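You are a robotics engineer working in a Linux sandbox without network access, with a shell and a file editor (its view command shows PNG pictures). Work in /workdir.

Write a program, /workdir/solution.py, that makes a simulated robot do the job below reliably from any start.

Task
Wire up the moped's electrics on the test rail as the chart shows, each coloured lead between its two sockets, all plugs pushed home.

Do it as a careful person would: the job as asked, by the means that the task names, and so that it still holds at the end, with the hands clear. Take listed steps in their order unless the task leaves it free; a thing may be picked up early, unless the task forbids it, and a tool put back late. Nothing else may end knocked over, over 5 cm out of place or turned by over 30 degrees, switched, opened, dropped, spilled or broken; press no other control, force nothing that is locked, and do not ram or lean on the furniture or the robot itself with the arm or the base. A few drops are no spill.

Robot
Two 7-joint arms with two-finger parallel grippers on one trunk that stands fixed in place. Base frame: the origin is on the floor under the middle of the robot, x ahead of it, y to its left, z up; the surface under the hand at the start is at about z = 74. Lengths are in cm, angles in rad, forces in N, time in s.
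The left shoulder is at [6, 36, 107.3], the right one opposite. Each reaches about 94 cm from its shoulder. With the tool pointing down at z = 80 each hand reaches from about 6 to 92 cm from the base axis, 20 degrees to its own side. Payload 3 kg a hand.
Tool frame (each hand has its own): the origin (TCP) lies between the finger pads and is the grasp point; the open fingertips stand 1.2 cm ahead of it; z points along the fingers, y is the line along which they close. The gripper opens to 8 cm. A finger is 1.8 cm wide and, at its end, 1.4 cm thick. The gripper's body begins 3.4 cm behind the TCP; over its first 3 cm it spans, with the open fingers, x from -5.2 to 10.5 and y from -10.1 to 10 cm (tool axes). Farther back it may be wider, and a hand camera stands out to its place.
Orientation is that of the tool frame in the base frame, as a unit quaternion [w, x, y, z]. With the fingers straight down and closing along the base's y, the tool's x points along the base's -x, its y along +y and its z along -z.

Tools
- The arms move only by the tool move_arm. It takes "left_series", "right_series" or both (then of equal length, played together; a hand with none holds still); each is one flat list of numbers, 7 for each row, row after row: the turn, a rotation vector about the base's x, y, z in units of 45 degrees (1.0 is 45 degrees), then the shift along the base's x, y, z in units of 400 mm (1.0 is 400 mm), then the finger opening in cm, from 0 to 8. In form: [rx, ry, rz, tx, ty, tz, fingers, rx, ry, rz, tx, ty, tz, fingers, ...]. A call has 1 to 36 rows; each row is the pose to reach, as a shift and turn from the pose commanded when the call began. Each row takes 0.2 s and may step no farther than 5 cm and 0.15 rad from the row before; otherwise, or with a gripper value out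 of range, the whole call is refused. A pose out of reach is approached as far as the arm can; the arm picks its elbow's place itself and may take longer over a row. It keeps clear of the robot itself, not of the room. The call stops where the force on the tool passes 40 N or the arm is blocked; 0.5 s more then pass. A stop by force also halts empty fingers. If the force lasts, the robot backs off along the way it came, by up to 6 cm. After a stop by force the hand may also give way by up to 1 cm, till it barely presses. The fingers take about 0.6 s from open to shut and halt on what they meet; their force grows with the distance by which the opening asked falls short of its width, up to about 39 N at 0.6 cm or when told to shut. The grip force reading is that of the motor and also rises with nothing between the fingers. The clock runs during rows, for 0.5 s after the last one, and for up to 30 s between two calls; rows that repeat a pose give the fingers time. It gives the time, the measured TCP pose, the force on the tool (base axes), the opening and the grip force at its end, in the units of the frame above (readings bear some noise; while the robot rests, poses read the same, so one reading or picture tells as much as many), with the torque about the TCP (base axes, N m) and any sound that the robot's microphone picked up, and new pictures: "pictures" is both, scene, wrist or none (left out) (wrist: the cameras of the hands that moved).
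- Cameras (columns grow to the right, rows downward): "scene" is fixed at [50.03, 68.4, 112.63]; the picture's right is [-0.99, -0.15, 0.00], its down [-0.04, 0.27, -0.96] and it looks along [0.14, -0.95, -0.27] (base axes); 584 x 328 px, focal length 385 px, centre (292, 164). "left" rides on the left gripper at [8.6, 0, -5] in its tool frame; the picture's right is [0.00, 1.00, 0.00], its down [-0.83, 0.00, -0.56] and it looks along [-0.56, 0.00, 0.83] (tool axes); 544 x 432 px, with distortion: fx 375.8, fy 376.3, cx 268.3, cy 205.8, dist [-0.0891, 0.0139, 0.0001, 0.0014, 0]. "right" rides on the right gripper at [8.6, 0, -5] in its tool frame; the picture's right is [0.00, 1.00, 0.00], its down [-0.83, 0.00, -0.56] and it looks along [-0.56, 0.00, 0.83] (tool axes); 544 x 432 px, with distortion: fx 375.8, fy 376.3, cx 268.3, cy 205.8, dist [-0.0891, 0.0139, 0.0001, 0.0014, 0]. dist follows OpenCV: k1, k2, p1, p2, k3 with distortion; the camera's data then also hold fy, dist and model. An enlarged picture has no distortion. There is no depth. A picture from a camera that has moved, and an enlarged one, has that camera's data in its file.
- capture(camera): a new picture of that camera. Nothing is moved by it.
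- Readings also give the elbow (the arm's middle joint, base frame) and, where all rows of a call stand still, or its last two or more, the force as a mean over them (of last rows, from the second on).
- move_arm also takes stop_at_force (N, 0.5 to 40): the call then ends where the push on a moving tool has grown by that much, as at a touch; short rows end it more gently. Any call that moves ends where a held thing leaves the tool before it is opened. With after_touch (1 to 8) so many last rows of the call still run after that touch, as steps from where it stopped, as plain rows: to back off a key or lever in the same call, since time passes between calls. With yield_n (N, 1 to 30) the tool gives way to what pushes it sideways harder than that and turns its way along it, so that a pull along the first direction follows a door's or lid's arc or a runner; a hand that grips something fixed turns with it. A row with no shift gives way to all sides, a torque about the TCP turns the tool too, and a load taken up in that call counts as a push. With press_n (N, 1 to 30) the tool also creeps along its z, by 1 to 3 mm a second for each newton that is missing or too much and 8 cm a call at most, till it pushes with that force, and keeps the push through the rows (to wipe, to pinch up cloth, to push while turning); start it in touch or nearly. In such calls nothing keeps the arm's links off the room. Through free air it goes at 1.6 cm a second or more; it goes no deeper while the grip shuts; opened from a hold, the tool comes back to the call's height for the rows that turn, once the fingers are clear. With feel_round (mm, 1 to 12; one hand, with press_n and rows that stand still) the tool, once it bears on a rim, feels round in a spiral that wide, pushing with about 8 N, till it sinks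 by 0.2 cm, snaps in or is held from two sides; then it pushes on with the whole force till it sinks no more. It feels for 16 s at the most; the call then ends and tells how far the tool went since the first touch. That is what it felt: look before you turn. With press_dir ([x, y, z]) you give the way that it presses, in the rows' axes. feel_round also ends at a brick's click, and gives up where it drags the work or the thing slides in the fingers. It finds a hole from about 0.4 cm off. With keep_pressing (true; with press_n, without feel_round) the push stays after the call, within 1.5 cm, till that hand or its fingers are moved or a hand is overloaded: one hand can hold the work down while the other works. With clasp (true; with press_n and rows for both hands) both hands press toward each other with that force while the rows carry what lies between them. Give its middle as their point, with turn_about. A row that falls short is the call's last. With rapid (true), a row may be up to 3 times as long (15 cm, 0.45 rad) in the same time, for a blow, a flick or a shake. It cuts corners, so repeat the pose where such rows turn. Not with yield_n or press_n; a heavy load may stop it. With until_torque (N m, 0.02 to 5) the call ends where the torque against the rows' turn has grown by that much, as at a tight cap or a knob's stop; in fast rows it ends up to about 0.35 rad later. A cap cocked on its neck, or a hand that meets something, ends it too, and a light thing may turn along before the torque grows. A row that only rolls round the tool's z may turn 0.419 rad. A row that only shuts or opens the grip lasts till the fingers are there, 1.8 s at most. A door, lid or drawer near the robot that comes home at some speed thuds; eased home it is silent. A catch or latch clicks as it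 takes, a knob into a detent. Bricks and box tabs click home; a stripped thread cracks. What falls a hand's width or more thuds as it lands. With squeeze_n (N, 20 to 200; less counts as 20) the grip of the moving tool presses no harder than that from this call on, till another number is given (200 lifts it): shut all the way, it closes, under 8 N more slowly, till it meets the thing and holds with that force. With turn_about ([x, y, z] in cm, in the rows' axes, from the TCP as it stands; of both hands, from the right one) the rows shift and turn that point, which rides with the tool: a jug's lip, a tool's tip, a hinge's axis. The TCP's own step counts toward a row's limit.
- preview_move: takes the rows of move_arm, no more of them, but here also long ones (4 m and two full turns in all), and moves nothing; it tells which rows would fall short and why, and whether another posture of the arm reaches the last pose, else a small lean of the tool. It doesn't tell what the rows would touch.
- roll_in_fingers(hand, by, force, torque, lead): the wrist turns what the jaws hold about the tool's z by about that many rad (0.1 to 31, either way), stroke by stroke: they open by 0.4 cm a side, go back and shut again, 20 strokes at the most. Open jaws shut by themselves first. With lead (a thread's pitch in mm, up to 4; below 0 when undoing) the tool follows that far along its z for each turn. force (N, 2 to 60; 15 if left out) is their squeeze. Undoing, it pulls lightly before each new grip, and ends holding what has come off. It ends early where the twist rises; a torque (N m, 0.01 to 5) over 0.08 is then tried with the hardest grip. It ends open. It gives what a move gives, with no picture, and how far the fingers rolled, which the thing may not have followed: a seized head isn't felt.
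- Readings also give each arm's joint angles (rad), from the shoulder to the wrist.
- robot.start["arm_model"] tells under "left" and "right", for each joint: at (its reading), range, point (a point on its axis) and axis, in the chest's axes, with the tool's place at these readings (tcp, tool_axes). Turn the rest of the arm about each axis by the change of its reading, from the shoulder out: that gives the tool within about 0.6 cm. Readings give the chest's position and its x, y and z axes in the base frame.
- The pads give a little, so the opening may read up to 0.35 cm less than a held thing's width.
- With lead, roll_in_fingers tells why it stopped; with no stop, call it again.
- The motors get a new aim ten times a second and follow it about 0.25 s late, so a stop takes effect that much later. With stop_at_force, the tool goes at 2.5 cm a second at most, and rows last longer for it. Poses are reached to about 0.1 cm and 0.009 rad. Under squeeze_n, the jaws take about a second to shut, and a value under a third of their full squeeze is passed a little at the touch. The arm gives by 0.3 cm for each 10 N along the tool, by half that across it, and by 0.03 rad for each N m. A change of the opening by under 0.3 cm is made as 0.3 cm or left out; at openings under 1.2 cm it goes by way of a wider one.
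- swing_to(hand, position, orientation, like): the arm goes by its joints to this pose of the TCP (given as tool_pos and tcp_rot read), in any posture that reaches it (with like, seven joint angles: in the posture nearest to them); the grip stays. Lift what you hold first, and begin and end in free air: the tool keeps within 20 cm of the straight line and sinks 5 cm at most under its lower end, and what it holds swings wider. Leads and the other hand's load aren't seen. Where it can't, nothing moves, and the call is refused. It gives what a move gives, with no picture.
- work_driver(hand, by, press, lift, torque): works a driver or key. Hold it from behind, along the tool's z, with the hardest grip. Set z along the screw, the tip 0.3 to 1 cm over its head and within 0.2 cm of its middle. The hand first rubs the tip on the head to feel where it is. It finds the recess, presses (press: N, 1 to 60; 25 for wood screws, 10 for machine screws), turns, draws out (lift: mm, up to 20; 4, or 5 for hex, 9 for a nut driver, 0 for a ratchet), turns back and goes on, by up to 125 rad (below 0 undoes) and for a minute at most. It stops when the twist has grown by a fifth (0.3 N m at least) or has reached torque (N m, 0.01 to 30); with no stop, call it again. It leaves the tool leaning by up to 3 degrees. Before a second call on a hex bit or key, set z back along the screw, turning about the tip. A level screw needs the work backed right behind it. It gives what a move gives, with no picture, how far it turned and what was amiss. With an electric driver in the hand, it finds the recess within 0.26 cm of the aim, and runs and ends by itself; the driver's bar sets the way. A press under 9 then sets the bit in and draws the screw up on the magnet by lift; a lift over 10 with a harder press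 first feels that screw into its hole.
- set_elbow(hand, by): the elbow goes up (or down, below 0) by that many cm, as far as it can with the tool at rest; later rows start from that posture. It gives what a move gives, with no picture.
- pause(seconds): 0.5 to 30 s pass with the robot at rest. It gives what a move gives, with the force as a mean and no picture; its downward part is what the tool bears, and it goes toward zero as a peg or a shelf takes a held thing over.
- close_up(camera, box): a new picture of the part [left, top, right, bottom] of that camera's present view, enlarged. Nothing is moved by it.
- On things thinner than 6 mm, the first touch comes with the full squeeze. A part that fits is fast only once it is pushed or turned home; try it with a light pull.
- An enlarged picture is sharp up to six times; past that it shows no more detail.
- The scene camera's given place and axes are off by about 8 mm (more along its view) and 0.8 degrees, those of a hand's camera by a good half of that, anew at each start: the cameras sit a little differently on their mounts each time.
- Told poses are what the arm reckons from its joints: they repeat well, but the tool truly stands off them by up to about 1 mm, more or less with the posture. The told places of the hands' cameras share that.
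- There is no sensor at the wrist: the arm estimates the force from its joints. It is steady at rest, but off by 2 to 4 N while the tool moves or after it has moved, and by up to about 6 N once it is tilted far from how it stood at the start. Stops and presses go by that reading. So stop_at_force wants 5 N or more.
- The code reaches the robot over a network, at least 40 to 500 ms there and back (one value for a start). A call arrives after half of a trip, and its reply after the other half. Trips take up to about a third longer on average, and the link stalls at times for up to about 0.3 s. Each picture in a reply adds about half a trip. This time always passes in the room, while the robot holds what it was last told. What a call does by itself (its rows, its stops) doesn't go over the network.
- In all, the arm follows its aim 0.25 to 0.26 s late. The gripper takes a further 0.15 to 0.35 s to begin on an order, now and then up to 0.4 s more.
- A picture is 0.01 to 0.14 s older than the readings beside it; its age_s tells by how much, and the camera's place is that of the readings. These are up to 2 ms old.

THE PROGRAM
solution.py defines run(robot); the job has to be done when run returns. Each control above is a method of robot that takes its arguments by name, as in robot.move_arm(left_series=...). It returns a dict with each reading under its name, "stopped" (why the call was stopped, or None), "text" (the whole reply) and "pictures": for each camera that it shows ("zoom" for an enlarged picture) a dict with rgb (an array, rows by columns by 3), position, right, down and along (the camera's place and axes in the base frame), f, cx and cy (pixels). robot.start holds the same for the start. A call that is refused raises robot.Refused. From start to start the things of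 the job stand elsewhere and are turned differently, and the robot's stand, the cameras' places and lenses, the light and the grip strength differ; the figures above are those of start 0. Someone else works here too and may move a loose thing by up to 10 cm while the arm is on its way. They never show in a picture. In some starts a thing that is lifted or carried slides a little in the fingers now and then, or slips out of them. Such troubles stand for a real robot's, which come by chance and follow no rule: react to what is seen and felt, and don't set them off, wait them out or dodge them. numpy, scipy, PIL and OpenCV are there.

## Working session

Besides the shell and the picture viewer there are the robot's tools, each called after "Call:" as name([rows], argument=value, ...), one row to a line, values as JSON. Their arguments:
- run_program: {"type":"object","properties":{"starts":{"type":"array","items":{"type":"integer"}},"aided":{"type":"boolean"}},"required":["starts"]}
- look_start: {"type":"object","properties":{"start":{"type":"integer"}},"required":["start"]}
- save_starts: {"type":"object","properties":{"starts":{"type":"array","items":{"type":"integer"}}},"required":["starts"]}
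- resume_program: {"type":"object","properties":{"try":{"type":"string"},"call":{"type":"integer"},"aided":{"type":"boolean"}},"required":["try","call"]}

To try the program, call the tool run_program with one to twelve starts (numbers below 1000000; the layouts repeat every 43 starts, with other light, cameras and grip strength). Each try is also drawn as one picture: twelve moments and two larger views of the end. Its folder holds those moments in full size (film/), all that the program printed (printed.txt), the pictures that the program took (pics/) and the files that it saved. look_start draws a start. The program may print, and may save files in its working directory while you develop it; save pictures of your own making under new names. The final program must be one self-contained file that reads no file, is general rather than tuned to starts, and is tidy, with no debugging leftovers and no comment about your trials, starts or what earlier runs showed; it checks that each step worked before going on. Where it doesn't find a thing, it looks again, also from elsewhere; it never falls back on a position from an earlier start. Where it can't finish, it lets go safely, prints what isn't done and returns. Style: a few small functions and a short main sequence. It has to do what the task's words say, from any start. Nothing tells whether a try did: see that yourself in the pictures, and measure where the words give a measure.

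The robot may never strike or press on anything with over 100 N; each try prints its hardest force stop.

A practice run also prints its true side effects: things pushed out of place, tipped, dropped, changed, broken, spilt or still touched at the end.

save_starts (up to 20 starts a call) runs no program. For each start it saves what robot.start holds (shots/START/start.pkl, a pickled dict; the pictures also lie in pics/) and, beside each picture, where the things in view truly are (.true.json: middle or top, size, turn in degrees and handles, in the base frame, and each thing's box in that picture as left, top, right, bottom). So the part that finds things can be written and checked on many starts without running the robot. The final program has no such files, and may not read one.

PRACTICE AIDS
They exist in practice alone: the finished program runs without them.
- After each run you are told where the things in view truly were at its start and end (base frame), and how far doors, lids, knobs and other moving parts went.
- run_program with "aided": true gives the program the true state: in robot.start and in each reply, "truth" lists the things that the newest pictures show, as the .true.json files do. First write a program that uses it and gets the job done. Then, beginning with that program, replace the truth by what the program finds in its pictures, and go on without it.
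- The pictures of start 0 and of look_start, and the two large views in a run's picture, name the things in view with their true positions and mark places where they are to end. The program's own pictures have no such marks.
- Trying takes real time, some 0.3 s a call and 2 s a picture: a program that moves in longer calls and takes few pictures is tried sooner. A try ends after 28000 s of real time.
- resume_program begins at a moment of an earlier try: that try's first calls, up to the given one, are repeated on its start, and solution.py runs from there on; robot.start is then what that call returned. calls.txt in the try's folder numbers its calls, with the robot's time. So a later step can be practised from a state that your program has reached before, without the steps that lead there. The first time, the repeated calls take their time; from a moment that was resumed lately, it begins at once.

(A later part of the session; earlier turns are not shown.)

Call:
run_program(starts=[1,4,9,12,16])

```text
start 1: the program ran to its end; ended at 1139 s after 702 calls; force stops 0; side effects: none; picture: runs/024_start1/film.png
truly, at the start (base frame, cm): blue lead middle [61.0, 22.2, 74.3]; blue plug middle [72.1, 22.5, 74.6], turned -101.0 degrees; blue plug middle [71.2, 17.8, 74.6], turned -101.0 degrees; yellow lead middle [55.8, -8.9, 74.3]; yellow plug middle [66.8, -10.0, 74.6], turned -106.0 degrees; yellow plug middle [65.2, -14.6, 74.6], turned -110.0 degrees; green lead middle [60.8, 4.2, 74.3]; green plug middle [68.6, 12.1, 74.6], turned -56.0 degrees; green plug middle [71.2, 8.1, 74.6], turned -58.0 degrees; white lead middle [58.9, -24.9, 74.3]; white plug middle [69.1, -20.5, 74.6], turned -80.0 degrees; white plug middle [70.0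, -25.2, 74.6], turned -80.0 degrees; red lead middle [59.8, -1.5, 74.4]; red plug middle [70.9, -1.2, 74.6], turned -97.0 degrees; red plug middle [69.9, -5.1, 74.6], turned -97.0 degrees; new bush middle [54.5, 48.0, 75.2], turned -90.0 degrees
truly, at the end (base frame, cm): blue lead middle [62.9, 21.4, 76.0]; blue plug middle [73.4, 23.4, 78.0], turned -90.0 degrees; blue plug middle [73.4, 18.2, 78.0], turned -90.0 degrees; yellow lead middle [63.3, 9.1, 76.3]; yellow plug middle [73.4, 13.0, 78.0], turned -90.0 degrees; yellow plug middle [73.4, 2.6, 78.0], turned -90.0 degrees; green lead middle [63.1, 2.3, 76.1]; green plug middle [73.4, 7.8, 78.0], turned -90.0 degrees; green plug middle [73.4, -2.6, 78.0], turned -90.0 degrees; white lead middle [63.0, -12.8, 76.1]; white plug middle [73.4, -7.8, 78.0], turned -90.0 degrees; white plug middle [73.4, -18.2, 78.0], turned -90.0 degrees; red lead middle [63.0, -17.9, 76.1]; red plug middle [73.4, -13.0, 78.0], turned -90.0 degrees; red plug middle [73.4, -23.4, 78.0], turned -90.0 degrees
Setback: INJECTED DROP at the rail
Setback: INJECTED DROP at the rail
Setback: the right hand did not get to its place (stopped in row 5 (right hand): the held thing left the tool; the commanded pose is now the measured one)
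Setback: INJECTED DROP on the way
Setback: INJECTED DROP at the rail
Setback: the yellow plug sits badly in the fingers
All ten plugs are home.

start 4: the program ran to its end; ended at 887 s after 574 calls; force stops 0; side effects: none; picture: runs/024_start4/film.png
truly, at the start (base frame, cm): blue lead middle [56.2, 23.2, 74.3]; blue plug middle [66.5, 27.4, 74.6], turned -81.0 degrees; blue plug middle [67.3, 22.6, 74.6], turned -81.0 degrees; yellow lead middle [60.0, -7.4, 74.3]; yellow plug middle [71.0, -6.8, 74.6], turned -99.0 degrees; yellow plug middle [70.2, -11.5, 74.6], turned -99.0 degrees; green lead middle [49.8, 5.0, 74.4]; green plug middle [60.8, 4.8, 74.7], turned -104.0 degrees; green plug middle [59.8, 0.1, 74.6], turned -104.0 degrees; white lead middle [53.3, -19.9, 74.3]; white plug middle [64.3, -21.0, 74.6], turned -108.0 degrees; white plug middle [62.8, -25.5, 74.6], turned -108.0 degrees; red lead middle [59.7, 4.7, 74.3]; red plug middle [70.5, 6.9, 74.6], turned -91.0 degrees; red plug middle [70.4, 2.1, 74.6], turned -91.0 degrees
truly, at the end (base frame, cm): blue lead middle [62.9, 20.5, 76.1]; blue plug middle [73.4, 23.4, 78.0], turned -90.0 degrees; blue plug middle [73.4, 18.2, 78.0], turned -90.0 degrees; yellow lead middle [63.1, 8.5, 76.1]; yellow plug middle [73.4, 13.0, 78.0], turned -90.0 degrees; yellow plug middle [73.4, 2.6, 78.0], turned -90.0 degrees; green lead middle [63.1, 2.1, 76.0]; green plug middle [73.4, 7.8, 78.0], turned -90.0 degrees; green plug middle [73.4, -2.6, 78.0], turned -90.0 degrees; white lead middle [63.0, -13.0, 76.1]; white plug middle [73.4, -7.8, 78.0], turned -90.0 degrees; white plug middle [73.5, -18.2, 78.0], turned -90.0 degrees; red lead middle [63.1, -18.1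, 76.0]; red plug middle [73.5, -13.0, 78.0], turned -90.0 degrees; red plug middle [73.4, -23.4, 78.0], turned -90.0 degrees; new bush middle [54.5, 48.0, 75.2], turned -90.0 degrees
Setback: INJECTED DROP on the way
Setback: INJECTED DROP at the rail
Setback: INJECTED DROP at the rail
Setback: INJECTED DROP on the way
All ten plugs are home.

start 9: the program ran to its end; ended at 986 s after 639 calls; force stops 0; side effects: none; picture: runs/024_start9/film.png
truly, at the start (base frame, cm): blue lead middle [53.2, 21.0, 74.3]; blue plug middle [64.3, 21.8, 74.6], turned -99.0 degrees; blue plug middle [63.6, 17.0, 74.6], turned -99.0 degrees; yellow lead middle [58.7, -14.4, 74.3]; yellow plug middle [68.3, -9.0, 74.6], turned -74.0 degrees; yellow plug middle [69.7, -13.6, 74.6], turned -73.0 degrees; green lead middle [60.2, 10.8, 74.3]; green plug middle [71.2, 10.7, 74.6], turned -103.0 degrees; green plug middle [70.1, 6.0, 74.6], turned -103.0 degrees; white lead middle [55.8, -18.2, 74.4]; white plug middle [66.2, -21.4, 74.6], turned -116.0 degrees; white plug middle [63.9, -26.1, 74.6], turned -123.0 degrees; red lead middle [58.3, 1.1, 74.3]; red plug middle [69.3, 1.9, 74.6], turned -98.0 degrees; red plug middle [68.6, -2.8, 74.6], turned -98.0 degrees; wiring chart middle [91.3, -9.0, 95.8], turned -84.0 degrees
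truly, at the end (base frame, cm): blue lead middle [63.0, 21.7, 76.1]; blue plug middle [73.4, 23.4, 78.0], turned -90.0 degrees; blue plug middle [73.4, 18.2, 78.0], turned -90.0 degrees; yellow lead middle [63.2, 8.9, 76.1]; yellow plug middle [73.4, 13.0, 78.0], turned -90.0 degrees; yellow plug middle [73.4, 2.6, 78.0], turned -90.0 degrees; green lead middle [63.0, 2.7, 76.0]; green plug middle [73.4, 7.8, 78.0], turned -90.0 degrees; green plug middle [73.4, -2.6, 78.0], turned -90.0 degrees; white lead middle [63.1, -12.3, 76.1]; white plug middle [73.4, -7.8, 78.0], turned -90.0 degrees; white plug middle [73.4, -18.2, 78.0], turned -90.0 degrees; red lead middle [70.5, -22.1, 76.5]; red plug middle [73.4, -13.0, 78.0], turned -90.0 degrees; red plug middle [73.4, -23.4, 78.0], turned -91.0 degrees; new bush middle [54.5, 48.0, 75.2], turned -90.0 degrees
Setback: INJECTED DROP on the way
Setback: INJECTED DROP at the rail
Setback: the yellow plug sits badly in the fingers
Setback: INJECTED DROP at the rail
Setback: INJECTED DROP at the rail
All ten plugs are home.

start 12: the program ran to its end; ended at 987 s after 566 calls; force stops 0; side effects: none; picture: runs/024_start12/film.png
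truly, at the start (base frame, cm): blue lead middle [58.9, 22.7, 74.3]; blue plug middle [69.7, 25.0, 74.6], turned -90.0 degrees; blue plug middle [69.7, 20.2, 74.6], turned -90.0 degrees; yellow lead middle [50.3, -7.3, 74.3]; yellow plug middle [60.9, -4.5, 74.6], turned -88.0 degrees; yellow plug middle [61.1, -9.3, 74.6], turned -88.0 degrees; green lead middle [54.5, 13.4, 74.3]; green plug middle [65.4, 11.5, 74.6], turned -113.0 degrees; green plug middle [63.5, 7.1, 74.6], turned -113.0 degrees; white lead middle [56.2, -29.9, 74.3]; white plug middle [64.2, -22.3, 74.6], turned -59.0 degrees; white plug middle [66.7, -26.5, 74.6], turned -59.0 degrees; red lead middle [61.0, -12.8, 74.3]; red plug middle [70.9, -7.9, 74.6], turned -76.0 degrees; red plug middle [72.0, -12.6, 74.6], turned -76.0 degrees; wiring chart middle [90.0, -2.4, 95.8], turned -94.0 degrees
truly, at the end (base frame, cm): blue lead middle [62.9, 20.6, 76.1]; blue plug middle [73.4, 23.4, 78.0], turned -91.0 degrees; blue plug middle [73.4, 18.2, 78.0], turned -90.0 degrees; yellow lead middle [63.1, 8.3, 76.1]; yellow plug middle [73.4, 13.0, 78.0], turned -90.0 degrees; yellow plug middle [73.4, 2.6, 78.0], turned -90.0 degrees; green lead middle [63.0, 2.5, 76.1]; green plug middle [73.4, 7.8, 78.0], turned -90.0 degrees; green plug middle [73.4, -2.6, 78.0], turned -90.0 degrees; white lead middle [63.0, -12.8, 76.1]; white plug middle [73.4, -7.8, 78.0], turned -90.0 degrees; white plug middle [73.4, -18.2, 78.0], turned -90.0 degrees; red lead middle [63.1, -18.1, 76.1]; red plug middle [73.4, -13.0, 78.0], turned -90.0 degrees; red plug middle [73.4, -23.4, 78.0], turned -91.0 degrees; new bush middle [54.5, 48.0, 75.2], turned -90.0 degrees
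Setback: INJECTED DROP on the way
Setback: INJECTED DROP on the way
Setback: INJECTED DROP on the way
Setback: INJECTED DROP at the rail
All ten plugs are home.

start 16: the program ran to its end; ended at 1036 s after 629 calls; force stops 0; side effects: none; picture: runs/024_start16/film.png
truly, at the start (base frame, cm): blue lead middle [67.0, 20.0, 74.3]; blue plug middle [76.9, 15.0, 74.6], turned -129.0 degrees; blue plug middle [73.8, 11.3, 74.6], turned -129.0 degrees; yellow lead middle [57.2, -18.0, 74.3]; yellow plug middle [68.2, -17.4, 74.6], turned -100.0 degrees; yellow plug middle [67.4, -22.1, 74.6], turned -100.0 degrees; green lead middle [57.9, 1.7, 74.3]; green plug middle [69.0, 0.8, 74.6], turned -107.0 degrees; green plug middle [67.6, -3.8, 74.6], turned -107.0 degrees; white lead middle [59.0, -32.6, 74.3]; white plug middle [69.6, -29.2, 74.6], turned -85.0 degrees; white plug middle [70.0, -34.0, 74.6], turned -85.0 degrees; red lead middle [66.6, -15.4, 74.3]; red plug middle [75.4, -15.4, 74.6], turned -74.0 degrees; red plug middle [76.7, -20.0, 74.6], turned -74.0 degrees; new bush middle [59.5, 38.0, 75.2], turned -90.0 degrees
truly, at the end (base frame, cm): blue lead middle [67.9, 10.2, 76.1]; blue plug middle [78.4, 13.4, 78.0], turned -90.0 degrees; blue plug middle [78.4, 8.2, 78.0], turned -90.0 degrees; yellow lead middle [68.1, -1.5, 76.1]; yellow plug middle [78.4, 3.0, 78.0], turned -90.0 degrees; yellow plug middle [78.5, -7.4, 78.0], turned -90.0 degrees; green lead middle [68.0, -7.4, 76.0]; green plug middle [78.4, -2.2, 78.0], turned -90.0 degrees; green plug middle [78.4, -12.6, 78.0], turned -90.0 degrees; white lead middle [68.1, -22.5, 76.1]; white plug middle [78.5, -17.8, 78.0], turned -90.0 degrees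; white plug middle [78.5, -28.2, 78.0], turned -90.0 degrees; red lead middle [68.9, -26.2, 76.1]; red plug middle [78.5, -23.0, 78.0], turned -90.0 degrees; red plug middle [78.4, -33.4, 78.0], turned -90.0 degrees; new bush middle [59.5, 44.0, 75.2], turned -90.0 degrees
Setback: INJECTED DROP on the way
Setback: INJECTED DROP at the rail
Setback: INJECTED DROP at the rail
Setback: no place to take the yellow lead by
Setback: INJECTED DROP at the rail
All ten plugs are home.
```

```bash
cd /workdir && cat build.sh && ./build.sh final && wc -l solution.py && sed -n 1,330p solution.py
```

```text
#!/bin/sh
cd /workdir; cat src/*.py > prog.py; if [ "$1" = final ]; then cp prog.py solution.py; else cat prog.py dev_tail.py > solution.py; fi; python3 -c "import solution"
1020 solution.py
"""Wires the moped's test rail: five leads, ten plugs, each pushed home into the socket that the chart gives it.

The hands' cameras are first calibrated on the rail's sockets. Then, step by step, the bench is looked over and either
a plug is put in, or a lead is towed to free ground because it is in the way or its plug cannot be taken cleanly.
"""
from collections import Counter
from contextlib import contextmanager, suppress

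import cv2
import numpy as np
from scipy.ndimage import map_coordinates
from scipy.optimize import least_squares
from scipy.spatial.transform import Rotation

# The rail's sockets from left to right, and the wiring chart.
SOCKETS = ["COIL", "SPARK", "POWER", "HORN", "FEED", "BEEP", "DIP", "REAR", "HEAD", "TAIL"]
CHART = {"green": ("BEEP", "HORN"), "white": ("DIP", "HEAD"), "blue": ("SPARK", "COIL"),
         "yellow": ("POWER", "FEED"), "red": ("REAR", "TAIL")}
WIRING = {colour: sorted(SOCKETS.index(name) for name in names) for colour, names in CHART.items()}
COLOURS = {socket: colour for colour, sockets in WIRING.items() for socket in sockets}

# Tints against the bench top: log(red / green), log(blue / green). White is told by its brightness.
TINTS = {"blue": (-0.38, 0.77), "green": (-0.71, -0.45), "red": (1.29, 0.03), "yellow": (0.31, -1.33)}

# The work, in cm.
TABLE_Z = 74.0
SOCKET_Z, SOCKET_PITCH, RING_RADIUS = TABLE_Z + 4.0, 5.2, 0.95
BODY_RADIUS, BODY_HALF, PIN_LENGTH, SLEEVE_LENGTH = 0.64, 1.3, 1.3, 0.8
LYING_Z = TABLE_Z + BODY_RADIUS
LEAD_LENGTH, LOOP_DEPTH = 40, 21  # from plug to plug; how far out from the rail a plugged-in lead lies

# The hand, in cm in the tool frame.
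CAMERA_AT, CAMERA_ALONG = np.array([8.6, 0, -5]), np.array([-0.56, 0, 0.83])
HAND_CORNERS = np.array([[x, side * y, z] for side in (1, -1) for x, y, z in
                         [(-2.2, 10.2, -3.4), (2.2, 10.2, -3.4), (-5.3, 4, -4.5), (10.5, 4.5, -4), (8, 7, -25)]])
FINGER_THICKNESS = 1.4
SHOULDERS = np.array([[6, 36, 107.3], [6, -36, 107.3]])  # base frame
LEAST_REACH, EASY_REACH = 33, 46  # in plan from a shoulder: to a cable, and to a plug
FINGER_ROW, FINGER_BOX = 315, [150, 240, 390, 432]  # where the fingers show in a hand's picture
MIDDLE_BOX = [132, 98, 404, 314]

# How the hand works.
TILT = np.radians(22)  # with a plug: keeps the gripper off the rail, and its camera off the bench
GRIP_Z, GRIP_BACK = TABLE_Z + 1.45, 0.5  # the TCP at a plug: its height, and how far behind the body's middle
PINCH_Z, CARRY_Z, SAFE_Z = TABLE_Z + 1.2, TABLE_Z + 8, TABLE_Z + 18
OPENING, PUSH_FORCE = 2.4, 28
EASY_POSTURE = [0, -0.4, 0, 2.4, 0, 1.1, 0]  # the joint angles of a parked arm, roughly
POSTURE_LEEWAY = [1.1, np.pi, 1.1, np.pi, 1.9, 1.2, np.pi]
HOME_GAP = 0.09  # at most, between a plug's body and the rail
MOST_STEPS = 60
UP = np.array([0.0, 0.0, 1.0])


class Trouble(Exception):
    """A step did not work out."""


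def heading(yaw):
    return np.array([np.cos(yaw), np.sin(yaw), 0.0])


def hand_turn(yaw, tilt):
    """Fingers down, then tipped toward the heading yaw by tilt; the camera is behind them."""
    return Rotation.from_euler("z", yaw) * Rotation.from_euler("y", np.pi - tilt)


def wrap(angle):
    return (angle + np.pi) % (2 * np.pi) - np.pi


def at_height(point, z):
    return np.array([point[0], point[1], z])


def apart(a, b):
    """The distance in plan."""
    return np.linalg.norm((a - b)[..., :2], axis=-1)


def at_most(shift, length):
    return shift * length / max(np.linalg.norm(shift), length)


# ---------------------------------------------------------------- cameras and arms

class View:
    """A picture with its camera; mount is the camera's shift and turn from its told place."""

    def __init__(self, picture, mount=np.zeros(6)):
        self.picture, self.rgb = picture, picture["rgb"]
        axes = np.array([picture["right"], picture["down"], picture["along"]], float).T
        self.eye = np.array(picture["position"], float) + axes @ mount[:3]
        self.axes = axes @ Rotation.from_rotvec(mount[3:]).as_matrix()
        self.focal = np.array([picture["f"], picture.get("fy", picture["f"])])
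        self.centre = np.array([picture["cx"], picture["cy"]]) - 0.5
        self.dist = np.array(picture.get("dist", np.zeros(5)), float)

    def depth(self, points):
        return (np.asarray(points) - self.eye) @ self.axes[:, 2]

    def pixels(self, points):
        local = (np.asarray(points) - self.eye) @ self.axes
        flat = np.clip(local[..., :2] / np.maximum(local[..., 2:], 0.1), -1.3, 1.3)
        x, y = flat[..., 0], flat[..., 1]
        r2, (k1, k2, p1, p2, k3) = x * x + y * y, self.dist
        gain = 1 + r2 * (k1 + r2 * (k2 + r2 * k3))
        bent = np.stack([x * gain + 2 * p1 * x * y + p2 * (r2 + 2 * x * x),
                         y * gain + 2 * p2 * x * y + p1 * (r2 + 2 * y * y)], -1)
        return bent * self.focal + self.centre

    def shows(self, points, margin=0):
        pixels = self.pixels(points)
        return np.all((pixels >= margin) & (pixels <= np.array(self.rgb.shape[1::-1]) - 1 - margin), -1)

    def on_plane(self, pixels, z):
        """The points at height z that are seen at these pixels."""
        matrix = np.array([[self.focal[0], 0, self.centre[0]], [0, self.focal[1], self.centre[1]], [0, 0, 1]])
        flat = cv2.undistortPoints(np.array(pixels, float).reshape(-1, 1, 2), matrix, self.dist).reshape(-1, 2)
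        rays = np.c_[flat, np.ones(len(flat))] @ self.axes.T
        return self.eye + rays * ((z - self.eye[2]) / np.minimum(rays[:, 2:], -1e-3))


class Arm:
    """One arm with its camera. aim and aim_turn are the pose that it was last told."""

    def __init__(self, robot, side):
        self.robot, self.side, self.sign = robot, side, 1 if side == "left" else -1
        self.mount, self.rail, self.opening = np.zeros(6), None, 8.0
        self.read(robot.start)
        self.aim, self.aim_turn = self.position, self.turn

    def read(self, reply):
        w, x, y, z = reply[self.side + "_tcp_rot"]
        self.position, self.turn = np.array(reply[self.side + "_tool_pos"]), Rotation.from_quat([x, y, z, w])
        self.force, self.width = np.array(reply[self.side + "_force"]), reply[self.side + "_grip_width"]
        self.stopped, self.snapped = reply["stopped"], "snap" in reply["text"]
        self.strain = np.max(np.abs(np.subtract(reply[self.side + "_joint angles"], EASY_POSTURE)) / POSTURE_LEEWAY)

    def series(self, poses, step=None):
        """The rows of move_arm through these poses (position, turn); without step, one long row for each."""
        rows, here, facing = [], self.aim, self.aim_turn
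        for position, turn in poses:
            twist = (turn * facing.inv()).as_rotvec()
            count = int(max(np.linalg.norm(position - here) / step, np.linalg.norm(twist) / 0.14)) + 1 if step else 1
            for part in np.arange(1, count + 1) / count:
                turned = Rotation.from_rotvec(twist * part) * facing * self.aim_turn.inv()
                shift = here + (position - here) * part - self.aim
                rows += [*(turned.as_rotvec() / (np.pi / 4)), *(shift / 40), self.opening]
            here, facing = position, turn
        return [float(value) for value in rows]

    def reaches(self, poses):
        reply = self.robot.preview_move(**{self.side + "_series": self.series(poses)})
        return "fall short" not in reply["text"]

    def move(self, position=None, turn=None, opening=None, step=4.0, **options):
        """Goes straight to the pose; tells whether it got there without a stop."""
        pose = (self.aim if position is None else np.array(position, float), self.aim_turn if turn is None else turn)
        self.opening = self.opening if opening is None else opening
        while True:
            rows = self.series([pose], step)
            self.read(self.robot.move_arm(**{self.side + "_series": rows[:7 * 36]}, **options))
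            last = np.array(rows[:7 * 36][-7:])
            if self.stopped:
                self.aim, self.aim_turn = self.position, self.turn
                return False
            self.aim = self.aim + 40 * last[3:6]
            self.aim_turn = Rotation.from_rotvec(last[:3] * np.pi / 4) * self.aim_turn
            if len(rows) <= 7 * 36:
                return True

    def travel(self, position, turn=None, opening=None, step=4.0, slack=1.5, **options):
        """A move that has to arrive, to within slack."""
        arrived = self.move(position, turn, opening, step, **options)
        miss, twist = self.position - self.aim, (self.turn * self.aim_turn.inv()).as_rotvec()
        self.aim = self.aim + miss * (0.4 if np.linalg.norm(miss) < 0.2 else 1)
        self.aim_turn = Rotation.from_rotvec(twist * (0.4 if np.linalg.norm(twist) < 0.012 else 1)) * self.aim_turn
        if not arrived or max(np.linalg.norm(miss), 10 * np.linalg.norm(twist)) > slack:
            raise Trouble(f"the {self.side} hand did not get to its place ({self.stopped or 'it fell short'})")

    def swing(self, position, turn):
        """Goes to the pose by the joints, and so into an easy posture."""
        with suppress(self.robot.Refused):
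            self.read(self.robot.swing_to(hand=self.side, position=position.tolist(), like=EASY_POSTURE,
                                          orientation=np.roll(turn.as_quat(), 1).tolist()))
            self.aim, self.aim_turn = self.position, self.turn

    def press(self):
        """Pushes toward the rail firmly, then takes most of the push off; tells whether something snapped in.

        The arm sags and swerves under this load, so it aims a little upward and toward its own shoulder's side.
        """
        way = self.rail.inward + 0.22 * UP + (self.sign * SHOULDERS[0, 1] - self.position[1]) / 180 * self.rail.leftward
        way, rows = way / np.linalg.norm(way), self.series([(self.aim, self.aim_turn)] * 10)
        self.read(self.robot.move_arm(**{self.side + "_series": rows}, press_n=PUSH_FORCE, press_dir=way.tolist()))
        self.aim, self.aim_turn, snapped = self.position, self.turn, self.snapped
        if not self.stopped:
            self.move(self.aim - 0.6 * way)
        return snapped

    def look(self, box=None):
        if box is None:
            return View(self.robot.capture(camera=self.side)["pictures"][self.side], self.mount)
        return View(self.robot.close_up(camera=self.side, box=box)["pictures"]["zoom"], self.mount)

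    def look_at(self, point, distance, yaw, tilt, box=None):
        """Takes a picture with the point in its middle."""
        turn = hand_turn(yaw, tilt)
        self.travel(point - turn.apply(CAMERA_AT + distance * CAMERA_ALONG), turn, OPENING, slack=20)
        return self.look(box)

    def let_go(self):
        """Opens and rises gently. If a cable holds the hand, it gives way to the pull and opens wider to shed it."""
        for opening in (4.5, 6.0, 8.0, 4.5, 1.5):
            if self.position[2] > SAFE_Z - 1:
                return
            low = self.aim
            self.move(opening=opening)
            if not self.move(at_height(low, SAFE_Z), stop_at_force=12):
                self.move((low + self.aim) / 2 + at_most(0.5 * at_height(self.force, 0), 5), stop_at_force=12)

    def shed(self):
        """Lowers a lead that hangs on a finger to the bench, and rolls the hand both ways so that it slides off."""
        turn = hand_turn(self.rail.yaw, 0)
        self.travel(self.rail.place(27, 5 * self.sign, self.position[2]), turn)
        self.travel(at_height(self.aim, TABLE_Z + 12), opening=8.0, step=2)
        for roll in np.radians([70, -70, 0]):
            self.move(turn=Rotation.from_rotvec(roll * self.rail.inward) * turn, stop_at_force=15)

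    def park(self):
        """Goes aside, and there untwists the arm if its joints have wandered."""
        place, turn = np.array([46.0, 46.0 * self.sign, 108.0]), hand_turn(0, 0)
        if np.linalg.norm(self.position - place) > 1:
            if self.position[2] < SAFE_Z - 1:
                self.travel(at_height(self.aim, SAFE_Z), slack=np.inf)
            self.travel(place, turn, slack=np.inf)
        if self.strain > 0.45 or np.linalg.norm(self.position - place) > 1:
            self.swing(place, turn)


def arm_for(arms, poses):
    """The nearer arm that reaches the poses, or None; the other one is parked."""
    y = np.mean([position[1] for position, _ in (poses[0], poses[-1])])
    near, far = sorted(arms, key=lambda arm: -arm.sign * y)
    for arm, other in [(near, far), (far, near)]:
        other.park()
        if arm.strain > 1:
            arm.swing(arm.aim, arm.aim_turn)
        if arm.reaches(poses):
            return arm
    return None


# ---------------------------------------------------------------- the rail

class Rail:
    """The row of sockets: its middle, and the heading in which plugs go in."""

    def __init__(self, middle, yaw):
        self.middle, self.yaw = np.array(middle, float), yaw
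        self.inward, self.leftward = heading(yaw), heading(yaw + np.pi / 2)
        self.sockets = self.middle + np.outer(4.5 - np.arange(10), self.leftward) * SOCKET_PITCH

    def place(self, out, left, z):
        """The point so far out from the face and so far left of the middle, at height z."""
        return (self.middle - out * self.inward + left * self.leftward) * [1, 1, 0] + z * UP

    def out(self, points):
        return (self.middle - points) @ self.inward

    def left(self, points):
        return (points - self.middle) @ self.leftward


def find_rings(view):
    """The middles (pixels) of the light rings round free sockets."""
    grey = cv2.GaussianBlur(view.rgb.astype(np.float32).mean(2), (0, 0), 0.7)
    grey = cv2.resize(grey, None, fx=2, fy=2, interpolation=cv2.INTER_CUBIC)
    found = []
    for level in np.geomspace(25, 200, 14):
        outlines, family = cv2.findContours((grey > level).astype(np.uint8), cv2.RETR_CCOMP, cv2.CHAIN_APPROX_NONE)
        for outline, (_, _, child, parent) in zip(outlines, family[0] if outlines else []):
            if parent >= 0 or child < 0 or not 40 < len(outline) < 900:
                continue
            centre, size, angle = cv2.fitEllipse(outline)
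            c, s = np.cos(np.radians(angle)), np.sin(np.radians(angle))
            to_unit = np.array([[c, -s], [s, c]]) * 2 / np.maximum(size, 1)
            rim = np.linalg.norm((outline[:, 0] - centre) @ to_unit, axis=1)
            holes = [outlines[k][:, 0] for k in np.flatnonzero(family[0][:, 3] == family[0][child, 3])]
            hole = np.linalg.norm((max(holes, key=len) - centre) @ to_unit, axis=1)
            pixel = (np.array(centre) - 0.5) / 2
            width = max(size) / 4 * view.depth(view.on_plane(pixel, SOCKET_Z)[0]) / view.focal[0]
            if rim.std() < 0.012 + 0.6 / min(size) and hole.max() < 0.62 and hole.std() < 0.09 \
                    and 0.75 < width / RING_RADIUS < 1.4:
                found.append(pixel)
    rings = []
    for pixel in found:
        same = [other for other in found if np.hypot(*(other - pixel)) < 2.5]
        if len(same) > 1 and all(np.hypot(*(ring - pixel)) > 5 for ring in rings):
            rings.append(np.median(same, axis=0))
    return np.array(rings).reshape(-1, 2)


def rail_through(points):
    """The rail whose sockets best match these points, or None unless both end sockets are among them."""
    best, most = None, 6
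    for first in points:
        for last in points:
            span = first - last
            if span[1] > 0 and abs(np.linalg.norm(span) / (9 * SOCKET_PITCH) - 1) < 0.05:
                row = first - np.outer(np.arange(10) / 9, span)
                count = np.sum(np.linalg.norm(row[:, None] - points, axis=2).min(1) < 0.7)
                if count > most:
                    best, most = Rail((first + last) / 2, np.arctan2(-span[0], span[1])), count
    return best


def match_rings(view, rail, within):
    """Pairs (socket number, pixel) for the rings seen within so many cm of a socket."""
    pairs = []
    for pixel in find_rings(view):
        gaps = np.linalg.norm(view.pixels(rail.sockets) - pixel, axis=1) * view.depth(rail.sockets) / view.focal[0]
        if gaps.min() < within:
            pairs.append((int(gaps.argmin()), pixel))
    return pairs


def calibrate(views, rail):
    """Fits the rail and the camera's mount to the rings in views from several sides."""
    seen = [(view, match_rings(view, rail, 1.5)) for view in views]
```

```bash
cd /workdir && sed -n 330,690p solution.py
```

```text
    seen = [(view, match_rings(view, rail, 1.5)) for view in views]
    seen = [(view, [k for k, _ in pairs], np.array([p for _, p in pairs])) for view, pairs in seen if len(pairs) > 1]

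    def misses(x):
        sockets = Rail(x[:3], x[3]).sockets
        rings = [(View(view.picture, x[4:]).pixels(sockets[ks]) - pixels).ravel() / 0.4 for view, ks, pixels in seen]
        return np.concatenate(rings + [[(x[2] - SOCKET_Z) / 0.05], x[4:7] / 0.4, x[7:] / 0.008])

    x = least_squares(misses, np.r_[rail.middle, rail.yaw, np.zeros(6)], loss="soft_l1", f_scale=2).x
    return Rail(x[:3], x[3]), x[4:]


def find_rail(arm):
    """Looks for the row of sockets, from one place after another."""
    points = np.zeros((0, 3))
    for x, y, z in [(76, 0, 48), (76, 15, 38), (76, -15, 38), (70, 0, 55), (84, 0, 50)]:
        view = arm.look_at(np.array([x, y, SOCKET_Z]), z, 0, np.radians(20))
        for part in [view, arm.look([0, 100, 290, 330]), arm.look([254, 100, 544, 330])]:
            rings = find_rings(part)
            points = np.r_[points, part.on_plane(rings, SOCKET_Z)] if len(rings) else points
            rail = rail_through(points)
            if rail is not None:
                return rail
    raise Trouble("the rail's sockets were not found")


def survey(arm, rail):
    """Views this arm's half of the rail from several sides, and calibrates its camera on it."""
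    stations, views = [(0, 30, 0, 20), (4, 24, -35, 20), (8, 27, 0, -5), (14, 24, 35, 20), (14, 20, 0, 25)], []
    for farther in (0, 4, -3):
        views += [arm.look_at(rail.place(0, left * arm.sign, SOCKET_Z), distance + farther,
                              rail.yaw + np.radians(yaw) * arm.sign, np.radians(tilt))
                  for left, distance, yaw, tilt in stations]
        if sum(len(match_rings(view, rail, 1.5)) > 1 for view in views) >= 4:
            arm.rail, arm.mount = calibrate(views, rail)
            return
    raise Trouble(f"the {arm.side} camera does not show the sockets well enough")


# ---------------------------------------------------------------- plugs in pictures

class Plug:
    """The middle of a plug's body, and the way that its pin points."""

    def __init__(self, colour, centre, yaw, pitch=0.0, match=0.0):
        self.colour, self.centre, self.yaw, self.pitch, self.match = colour, np.array(centre), yaw, pitch, match
        self.axis = heading(yaw) * np.cos(pitch) + UP * np.sin(pitch)
        self.side = heading(yaw + np.pi / 2)

    def at(self, along):
        return self.centre + along * self.axis

    def circle(self, along, radius):
        angles = np.linspace(0, 2 * np.pi, 24, endpoint=False)[:, None]
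        return self.at(along) + radius * (np.cos(angles) * self.side + np.sin(angles) * np.cross(self.axis, self.side))

    def outside(self, view, pixels, rear, front):
        """How many pixels these lie outside the outline of the part between two circles (along, radius)."""
        corners = view.pixels(np.r_[self.circle(*rear), self.circle(*front)])
        hull = corners[cv2.convexHull(corners.astype(np.float32), returnPoints=False)[:, 0]]
        edges = np.roll(hull, -1, 0) - hull
        normals = np.c_[edges[:, 1], -edges[:, 0]] / np.linalg.norm(edges, axis=1, keepdims=True)
        return (pixels @ normals.T - (hull * normals).sum(1)).max(1)


def colour_shares(view, rail):
    """For each lead's colour, a picture of how much of each pixel has it (0 to 1)."""
    out, left = np.mgrid[1:45:0.5, -35:35:0.5].reshape(2, -1, 1)
    points = rail.place(out, left, TABLE_Z)
    columns, rows = view.pixels(points[view.shows(points)]).round().astype(int).T
    bench = np.median(view.rgb[rows, columns], axis=0).astype(np.float32) + 3
    ratio = (cv2.GaussianBlur(view.rgb.astype(np.float32), (0, 0), 0.8) + 3) / bench
    tint = np.log(ratio[..., ::2] / ratio[..., 1:2])
    shares = {}
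    for colour, (a, b) in TINTS.items():
        along = (tint[..., 0] * a + tint[..., 1] * b) / (a * a + b * b)
        across = np.abs(tint[..., 0] * b - tint[..., 1] * a) / (a * a + b * b)
        shares[colour] = np.clip((along - 0.15) / 0.7, 0, 1) * (across < 0.55 * along)
    light = ratio.min(2)
    around = cv2.medianBlur(np.clip(light[::4, ::4] * 80, 0, 255).astype(np.uint8), 31) / 80
    around = np.maximum(cv2.resize(around, light.shape[::-1]), 0.6)
    shares["white"] = np.clip((light / around - 1.15) / 0.6, 0, 1) * (np.linalg.norm(tint - 0.08, axis=2) < 0.3)
    return {colour: share.astype(np.float32) for colour, share in shares.items()}


def hangs_on_hand(view, rail):
    """Whether a lead dangles from the fingers: so near the camera, its cable shows as thick as a plug on the bench."""
    thick = [cv2.erode((share > 0.25).astype(np.uint8), np.ones((7, 7))) for share in colour_shares(view, rail).values()]
    return max(mask[FINGER_ROW - 115:FINGER_ROW - 25, 170:370].any(1).mean() for mask in thick) > 0.7


def fit_lying_plug(view, shares, guess):
    """Fits the outline of a plug that lies on the bench to its colour in a picture."""
    scale = view.focal[0] / view.depth(guess.centre)
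    stride = int(scale / 14) + 1
    pixels = np.mgrid[:view.rgb.shape[1]:stride, :view.rgb.shape[0]:stride].reshape(2, -1).T
    pixels = pixels[np.abs(pixels - view.pixels(guess.centre)).max(1) < 4 * scale]
    pixels = pixels[guess.outside(view, pixels, (-2.4, 1.15), (2.0, 1.15)) < 0]
    there = {colour: share[pixels[:, 1], pixels[:, 0]] for colour, share in shares.items()}
    seen = there.pop(guess.colour)
    uncovered = np.max(list(there.values()), 0) < np.maximum(seen, 0.25)
    pixels, seen = pixels[uncovered], seen[uncovered]
    parts = [((-BODY_HALF, BODY_RADIUS), (BODY_HALF, BODY_RADIUS)),
             ((-BODY_HALF - SLEEVE_LENGTH, 0.28), (-BODY_HALF, 0.38)), ((-3.2, 0.19), (-BODY_HALF, 0.19))]

    def posed(x):
        return Plug(guess.colour, at_height(guess.centre[:2] + x[:2], LYING_Z), wrap(guess.yaw + x[2]))

    def drawn(plug):
        outside = np.min([plug.outside(view, pixels, *part) for part in parts], 0)
        return 0.5 - 0.5 * np.tanh(outside / (0.7 + 0.02 * scale))

    if len(seen) < 50:
        return posed(np.zeros(3))
    plug = posed(least_squares(lambda x: drawn(posed(x)) - seen, np.zeros(3),
                               x_scale=0.2, xtol=1e-3, ftol=1e-3, max_nfev=20).x)
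    plug.match = 1 - np.abs(drawn(plug) - seen).sum() / max(drawn(plug).sum(), 1)
    return plug


def find_circle(view, rail, centres, radius, degrees, colour_weight=0):
    """Of these centres, the one whose circle, facing out from the rail, is best outlined on black at these angles."""
    smooth = cv2.GaussianBlur(view.rgb.astype(np.float32), (0, 0), 1.5)
    light = np.log(smooth.max(2) + colour_weight * np.ptp(smooth, axis=2) + 5)
    spokes = np.outer(np.cos(np.radians(degrees)), rail.leftward) + np.outer(np.sin(np.radians(degrees)), UP)
    inner, outer = [map_coordinates(light, view.pixels(centres[:, None] + r * spokes).T[::-1], order=1, mode="nearest")
                    for r in (radius - 0.04, radius + 0.04)]
    scores = np.tanh((inner - outer) / 0.4).mean(0)
    return centres[scores.argmax()], scores.max()


def find_hole(view, rail, socket, degrees):
    """Where this picture shows the socket, by the edge of its ring."""
    shifts = np.mgrid[-0.4:0.41:0.02, -0.4:0.41:0.02].reshape(2, -1).T @ [rail.leftward, UP]
    hole, score = find_circle(view, rail, rail.sockets[socket] + shifts, RING_RADIUS, degrees)
    return hole if score > 0.8 else rail.sockets[socket]


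def find_gap(view, rail, colour, socket):
    """How far the plug in this socket stands out from home, by its shoulder; None if no such plug is there."""
    hole, outs = find_hole(view, rail, socket, np.arange(-10, 191, 10)), np.arange(1.2, 4.6, 0.02)
    flanks = hole - outs[:, None, None] * rail.inward + np.outer([0.5, -0.5], rail.leftward) - 0.3 * UP
    share = map_coordinates(colour_shares(view, rail)[colour], view.pixels(flanks).T[::-1], order=1).mean(0)
    if share[outs < 2 * BODY_HALF].mean() < 0.2:
        return None
    return outs[np.cumsum(share - 0.5 * share[outs < 2 * BODY_HALF].mean()).argmax()] - 2 * BODY_HALF


def find_rear(view, rail, expected):
    """The middle of a held plug's rear rim, which faces the camera, and how well it shows."""
    ray = (expected - view.eye) / np.linalg.norm(expected - view.eye)
    shifts = np.mgrid[-0.8:0.81:0.1, -0.36:0.37:0.02, -0.7:0.71:0.02].reshape(3, -1).T @ [ray, rail.leftward, UP]
    return find_circle(view, rail, expected + shifts, BODY_RADIUS, np.r_[-60:21:10, 160:241:10], colour_weight=2)


def find_front(view, rail, rear):
    """The middle of a held plug's front rim, whose top shows beyond the rear one."""
    pitches = np.radians(np.arange(-7, 25, 0.25))[:, None]
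    fronts = rear + 2 * BODY_HALF * (np.cos(pitches) * rail.inward + np.sin(pitches) * UP)
    fronts = fronts[view.pixels(fronts + BODY_RADIUS * UP)[:, 1] > view.pixels(rear + BODY_RADIUS * UP)[1] + 7]
    front, score = find_circle(view, rail, fronts, BODY_RADIUS, np.arange(50, 131, 10))
    return front if score > 0.6 else rear + 2 * BODY_HALF * rail.inward
# ---------------------------------------------------------------- the leads on the bench

CELL = 0.15


def grown(mask, by):
    size = 2 * round(by / CELL) + 1
    return cv2.dilate(mask.astype(np.uint8), cv2.getStructuringElement(cv2.MORPH_ELLIPSE, (size, size))) > 0


def pieces(mask):
    return cv2.connectedComponents(mask.astype(np.uint8))[0] - 1


def without_specks(mask):
    _, labels, stats, _ = cv2.connectedComponentsWithStats(mask.astype(np.uint8))
    return mask & (stats[:, cv2.CC_STAT_AREA] * CELL ** 2 > 1.1)[labels]


class Bench:
    """A plan of the leads in front of the rail; each cell is taken from the picture that sees it most from above."""

    def __init__(self, views, rail, filled):
        self.views, self.rail, self.filled = views, rail, filled
        self.shares = [colour_shares(view, rail) for view in views]
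        self.out, self.left = np.mgrid[47.5:0.3:-CELL, -42:42:CELL]
        self.points = rail.place(self.out[..., None], self.left[..., None], TABLE_Z + 0.4)
        pixels = [view.pixels(self.points).astype(np.float32) for view in views]
        slants = np.array([np.where(view.shows(self.points, 8) & (at[..., 1] < FINGER_ROW),
                                    apart(self.points, view.eye), np.inf) for view, at in zip(views, pixels)])
        self.source = slants.argmin(0)
        self.plans = {colour: np.choose(self.source, [cv2.remap(shares[colour], at, None, cv2.INTER_LINEAR)
                                                      for shares, at in zip(self.shares, pixels)])
                      * np.isfinite(slants.min(0)) for colour in WIRING}
        self.masks = {colour: without_specks(plan > 0.25) for colour, plan in self.plans.items()}

    def cells(self, points):
        rows = np.round((self.out[0, 0] - self.rail.out(points)) / CELL).astype(int)
        columns = np.round((self.rail.left(points) - self.left[0, 0]) / CELL).astype(int)
        return np.clip(rows, 0, self.out.shape[0] - 1), np.clip(columns, 0, self.out.shape[1] - 1)

    def free_sockets(self, colour):
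        return [socket for socket in WIRING[colour] if socket not in self.filled]

    def shows_plug(self, socket):
        """Whether a plug of the right colour shows in this socket."""
        body = self.rail.sockets[socket] - np.outer([1.2, 1.7, 2.2], self.rail.inward) + 0.3 * UP
        source = self.source[self.cells(body[-1])]
        pixels = self.views[source].pixels(body).T[::-1]
        return map_coordinates(self.shares[source][COLOURS[socket]], pixels, order=1).min() > 0.25

    def others(self, colour):
        """Where the other leads are. Near the rail those in sockets hang above the bench, so they get a margin."""
        return np.any([mask | grown(mask, 0.8) & (self.out < 17) & (len(self.free_sockets(other)) < 2)
                       for other, mask in self.masks.items() if other != colour], 0)

    def guesses(self, colour):
        """Rough poses of whatever has a plug's shape."""
        x, y = np.mgrid[-24:25, -24:25] * CELL
        yaws, scores = np.radians(np.arange(-180, 180, 12)), []
        for yaw in yaws:
            along, across = x * np.cos(yaw) + y * np.sin(yaw), np.abs(y * np.cos(yaw) - x * np.sin(yaw))
            areas = [(0.8, (np.abs(along) < 1.2) & (across < 0.55)),
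                     (0.2, (np.abs(along + 2.3) < 0.5) & (across < 0.2)),
                     (-0.5, (np.abs(along) < 1.2) & (np.abs(across - 1.15) < 0.2)),
                     (-0.3, (np.abs(along - 2.4) < 0.4) & (across < 0.5))]
            kernel = sum(weight * area / area.sum() for weight, area in areas)
            scores.append(cv2.filter2D(self.plans[colour], -1, kernel, borderType=cv2.BORDER_CONSTANT))
        best, way = np.max(scores, 0), np.argmax(scores, 0)
        for socket in set(WIRING[colour]) & self.filled:
            best[apart(self.points, self.rail.sockets[socket]) < 2.8] = 0
        while best.max() > 0.4:
            cell = np.unravel_index(best.argmax(), best.shape)
            yield Plug(colour, at_height(self.points[cell], LYING_Z), self.rail.yaw + yaws[way[cell]])
            best[apart(self.points, self.points[cell]) < 1.3] = 0

    def plugs(self, colour):
        """The lead's loose plugs, from left to right."""
        fits, kept = [], []
        for _, guess in zip(range(4), self.guesses(colour)):
            source = self.source[self.cells(guess.centre)]
            fits += [fit_lying_plug(self.views[source], self.shares[source], Plug(colour, guess.centre, yaw))
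                     for yaw in (guess.yaw, guess.yaw + np.pi)]
        for plug in sorted(fits, key=lambda plug: -plug.match):
            if plug.match > 0.5 and all(apart(plug.centre, other.centre) > 1.2 for other in kept):
                kept.append(plug)
        return sorted(kept[:len(self.free_sockets(colour))], key=lambda plug: -self.rail.left(plug.centre))

    def clash(self, colour, others, point, yaw, opening, length):
        """The area of other leads, and of its own under the fingers, where the open fingers come down round a point."""
        half_width = opening / 2 + FINGER_THICKNESS + 0.2
        along, across = np.mgrid[-length / 2:length / 2:0.1, -half_width:half_width:0.1].reshape(2, -1, 1)
        cells = self.cells(point + along * heading(yaw) + across * heading(yaw + np.pi / 2))
        own = self.masks[colour][cells] & (np.abs(across[:, 0]) > opening / 2 + 0.1)
        return np.sum(others[cells] | own) * 0.1 ** 2

    def in_lane(self, colour, other):
        """Whether the lead lies where the other one will hang when it is plugged in."""
        high, low = self.rail.left(self.rail.sockets[WIRING[other]])
        lane = (self.out < LOOP_DEPTH + 1.5) & (self.left > low - 2) & (self.left < high + 2)
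        return np.sum(self.masks[colour] & lane) * CELL ** 2 > 0.6

    def lies_on(self, colour, other):
        """Whether the lead crosses over the other one, which then shows in pieces."""
        under = self.masks[other]
        return pieces(under | grown(self.masks[colour] & grown(under, 0.8), 0.6) & grown(under, 0.8)) < pieces(under)

    def is_trapped(self, colour, other):
        """Whether the lead lies under the other one's loop, or would slide under it on the way to its own sockets."""
        mask = self.masks[colour]
        own, loop = [self.rail.left(self.rail.sockets[WIRING[lead]]).mean() for lead in (colour, other)]
        short = not np.any(mask & (self.out > LOOP_DEPTH))
        beyond = np.sum(mask & ((self.left - loop) * (own - loop) < 0)) > 0.5 * mask.sum()
        return short and beyond or self.in_lane(colour, other) and self.lies_on(other, colour)

    def hems_in(self, colour, other):
        """Whether the lead crosses the other one and reaches farther out, so that the other would drag it along."""
        mask, inner = self.masks[colour], self.masks[other]
        return np.any(grown(mask, 0.45) & inner) and self.out[mask].max() > self.out[inner].max()

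    def trace(self, colour, start):
        """The length of cable from this point to each cell of the lead."""
        mask = self.masks[colour]
        way = (grown(mask, 0.3) | grown(mask, 1.2) & self.others(colour)).astype(np.uint8)
        lengths, reached = np.full(mask.shape, np.inf), (apart(self.points, start) < 0.8).astype(np.uint8)
        for count in range(int(LEAD_LENGTH / CELL)):
            shape = cv2.MORPH_CROSS if count % 2 else cv2.MORPH_RECT
            reached = cv2.dilate(reached, cv2.getStructuringElement(shape, (3, 3))) & way
            lengths[(reached > 0) & mask & np.isinf(lengths)] = 0.8 + count * CELL
        return lengths

    def cable_at(self, colour, point):
        """The middle and the heading of the stretch of cable round this point, or None if it is no plain stretch."""
        cable = self.points[self.masks[colour]]
        near = cable[apart(cable, point) < 1.4]
        if len(near) < 12:
            return None
        spreads, axes = np.linalg.eigh(np.cov(near[:, :2].T))
        if spreads[0] > 0.27 ** 2 or spreads[1] < 0.6 ** 2:
            return None
        return near.mean(0), wrap(2 * (np.arctan2(axes[1, 1], axes[0, 1]) - self.rail.yaw)) / 2 + self.rail.yaw

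    def far_end(self, colour):
        """The end of the lead that lies farthest along it from the rail, for when no plug can be made out."""
        points = self.points[self.masks[colour]]
        if not len(points):
            raise Trouble(f"the {colour} lead was not seen")
        anchors = [self.rail.sockets[socket] for socket in WIRING[colour] if socket in self.filled]
        start = points[(apart(points, anchors[0]) if anchors else self.rail.out(points)).argmin()]
        return points[np.nan_to_num(self.trace(colour, start)[self.masks[colour]], posinf=0).argmax()]

    def spots(self, colour, trail):
        """The places within easy reach to which the point of a lead that is trail cm from its end can be drawn."""
        spots = self.points[(self.out < 43.5) & (self.out > 12) & (np.abs(self.left) < 30)][::47]
        spots = spots[apart(spots[:, None], SHOULDERS).min(1) > LEAST_REACH]
        for socket in set(WIRING[colour]) & self.filled:
            strain = apart(spots, self.rail.sockets[socket]) - (LEAD_LENGTH - 10 - trail)
            spots = spots[strain <= max(strain.min(), 0)]
        return spots

    def free_spot(self, colour, point, ends, trail):
        """Where to put this point of a lead, trail cm along it from these ends, so that they come to lie in the open.

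        A short end rides along stiffly. A long one swings in behind the hand, and twists if it is pushed back.
        """
        spots, ends, limp = self.spots(colour, trail), np.array(ends)[:, None], np.clip((trail - 7) / 3, 0, 1)
        way = apart(spots, point)
        swung = limp * np.minimum(way / 40, 1)[:, None]
        behind = (ends - spots) * (trail / np.maximum(apart(ends, spots), trail + 0.1))[..., None]
        landed = spots + swung * behind + (1 - swung) * (ends - point)
        staying = self.others(colour) | self.masks[colour] & (trail < LEAD_LENGTH / 3)
        crowd = cv2.GaussianBlur(staying.astype(np.float32), (0, 0), 2.5 / CELL)

        def crowd_between(first, last):
            return crowd[self.cells(np.linspace(first, last, 15))].mean(0)

        out_enough = LOOP_DEPTH + 7 if len(self.free_sockets(colour)) == 2 else 17
        aside = self.rail.left(landed) - self.rail.left(self.rail.sockets[WIRING[colour]]).mean()
        pushed_back = np.maximum(apart(ends, point) - apart(ends, spots), 0)
        cramped = np.maximum(EASY_REACH - apart(landed[..., None, :], SHOULDERS).min(2), 0)
        costs = 150 * crowd[self.cells(landed)] + 100 * crowd_between(landed, spots) + 0.15 * np.abs(aside) \
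            + 2 * limp * pushed_back + 0.7 * cramped - 1.4 * np.minimum(self.rail.out(landed), out_enough)
        costs = costs.max(0) + (0.15 + 8 * crowd_between(point, spots)) * way
        return spots[np.argmin(costs + 1000 * (way < 0.6 * trail))]


def look_over(arms, filled, attempt):
    """Maps the bench, each hand its own half, from places that differ a little from one attempt to the next."""
    rail, shift, views = arms[0].rail, 2.5 * np.sin(2.2 * attempt), []
    for arm, other in sorted([arms, arms[::-1]], key=lambda pair: pair[0].sign * pair[0].position[1]):
        if arm.strain > 1:
            arm.park()
        for out in (11, 26):
            views.append(arm.look_at(rail.place(out, 15 * arm.sign + shift, TABLE_Z), 43, rail.yaw, np.radians(-18)))
            if hangs_on_hand(views[-1], rail):
                other.park()
                arm.shed()
                raise Trouble(f"a lead hung on the {arm.side} hand")
    return Bench(views, rail, filled)
```

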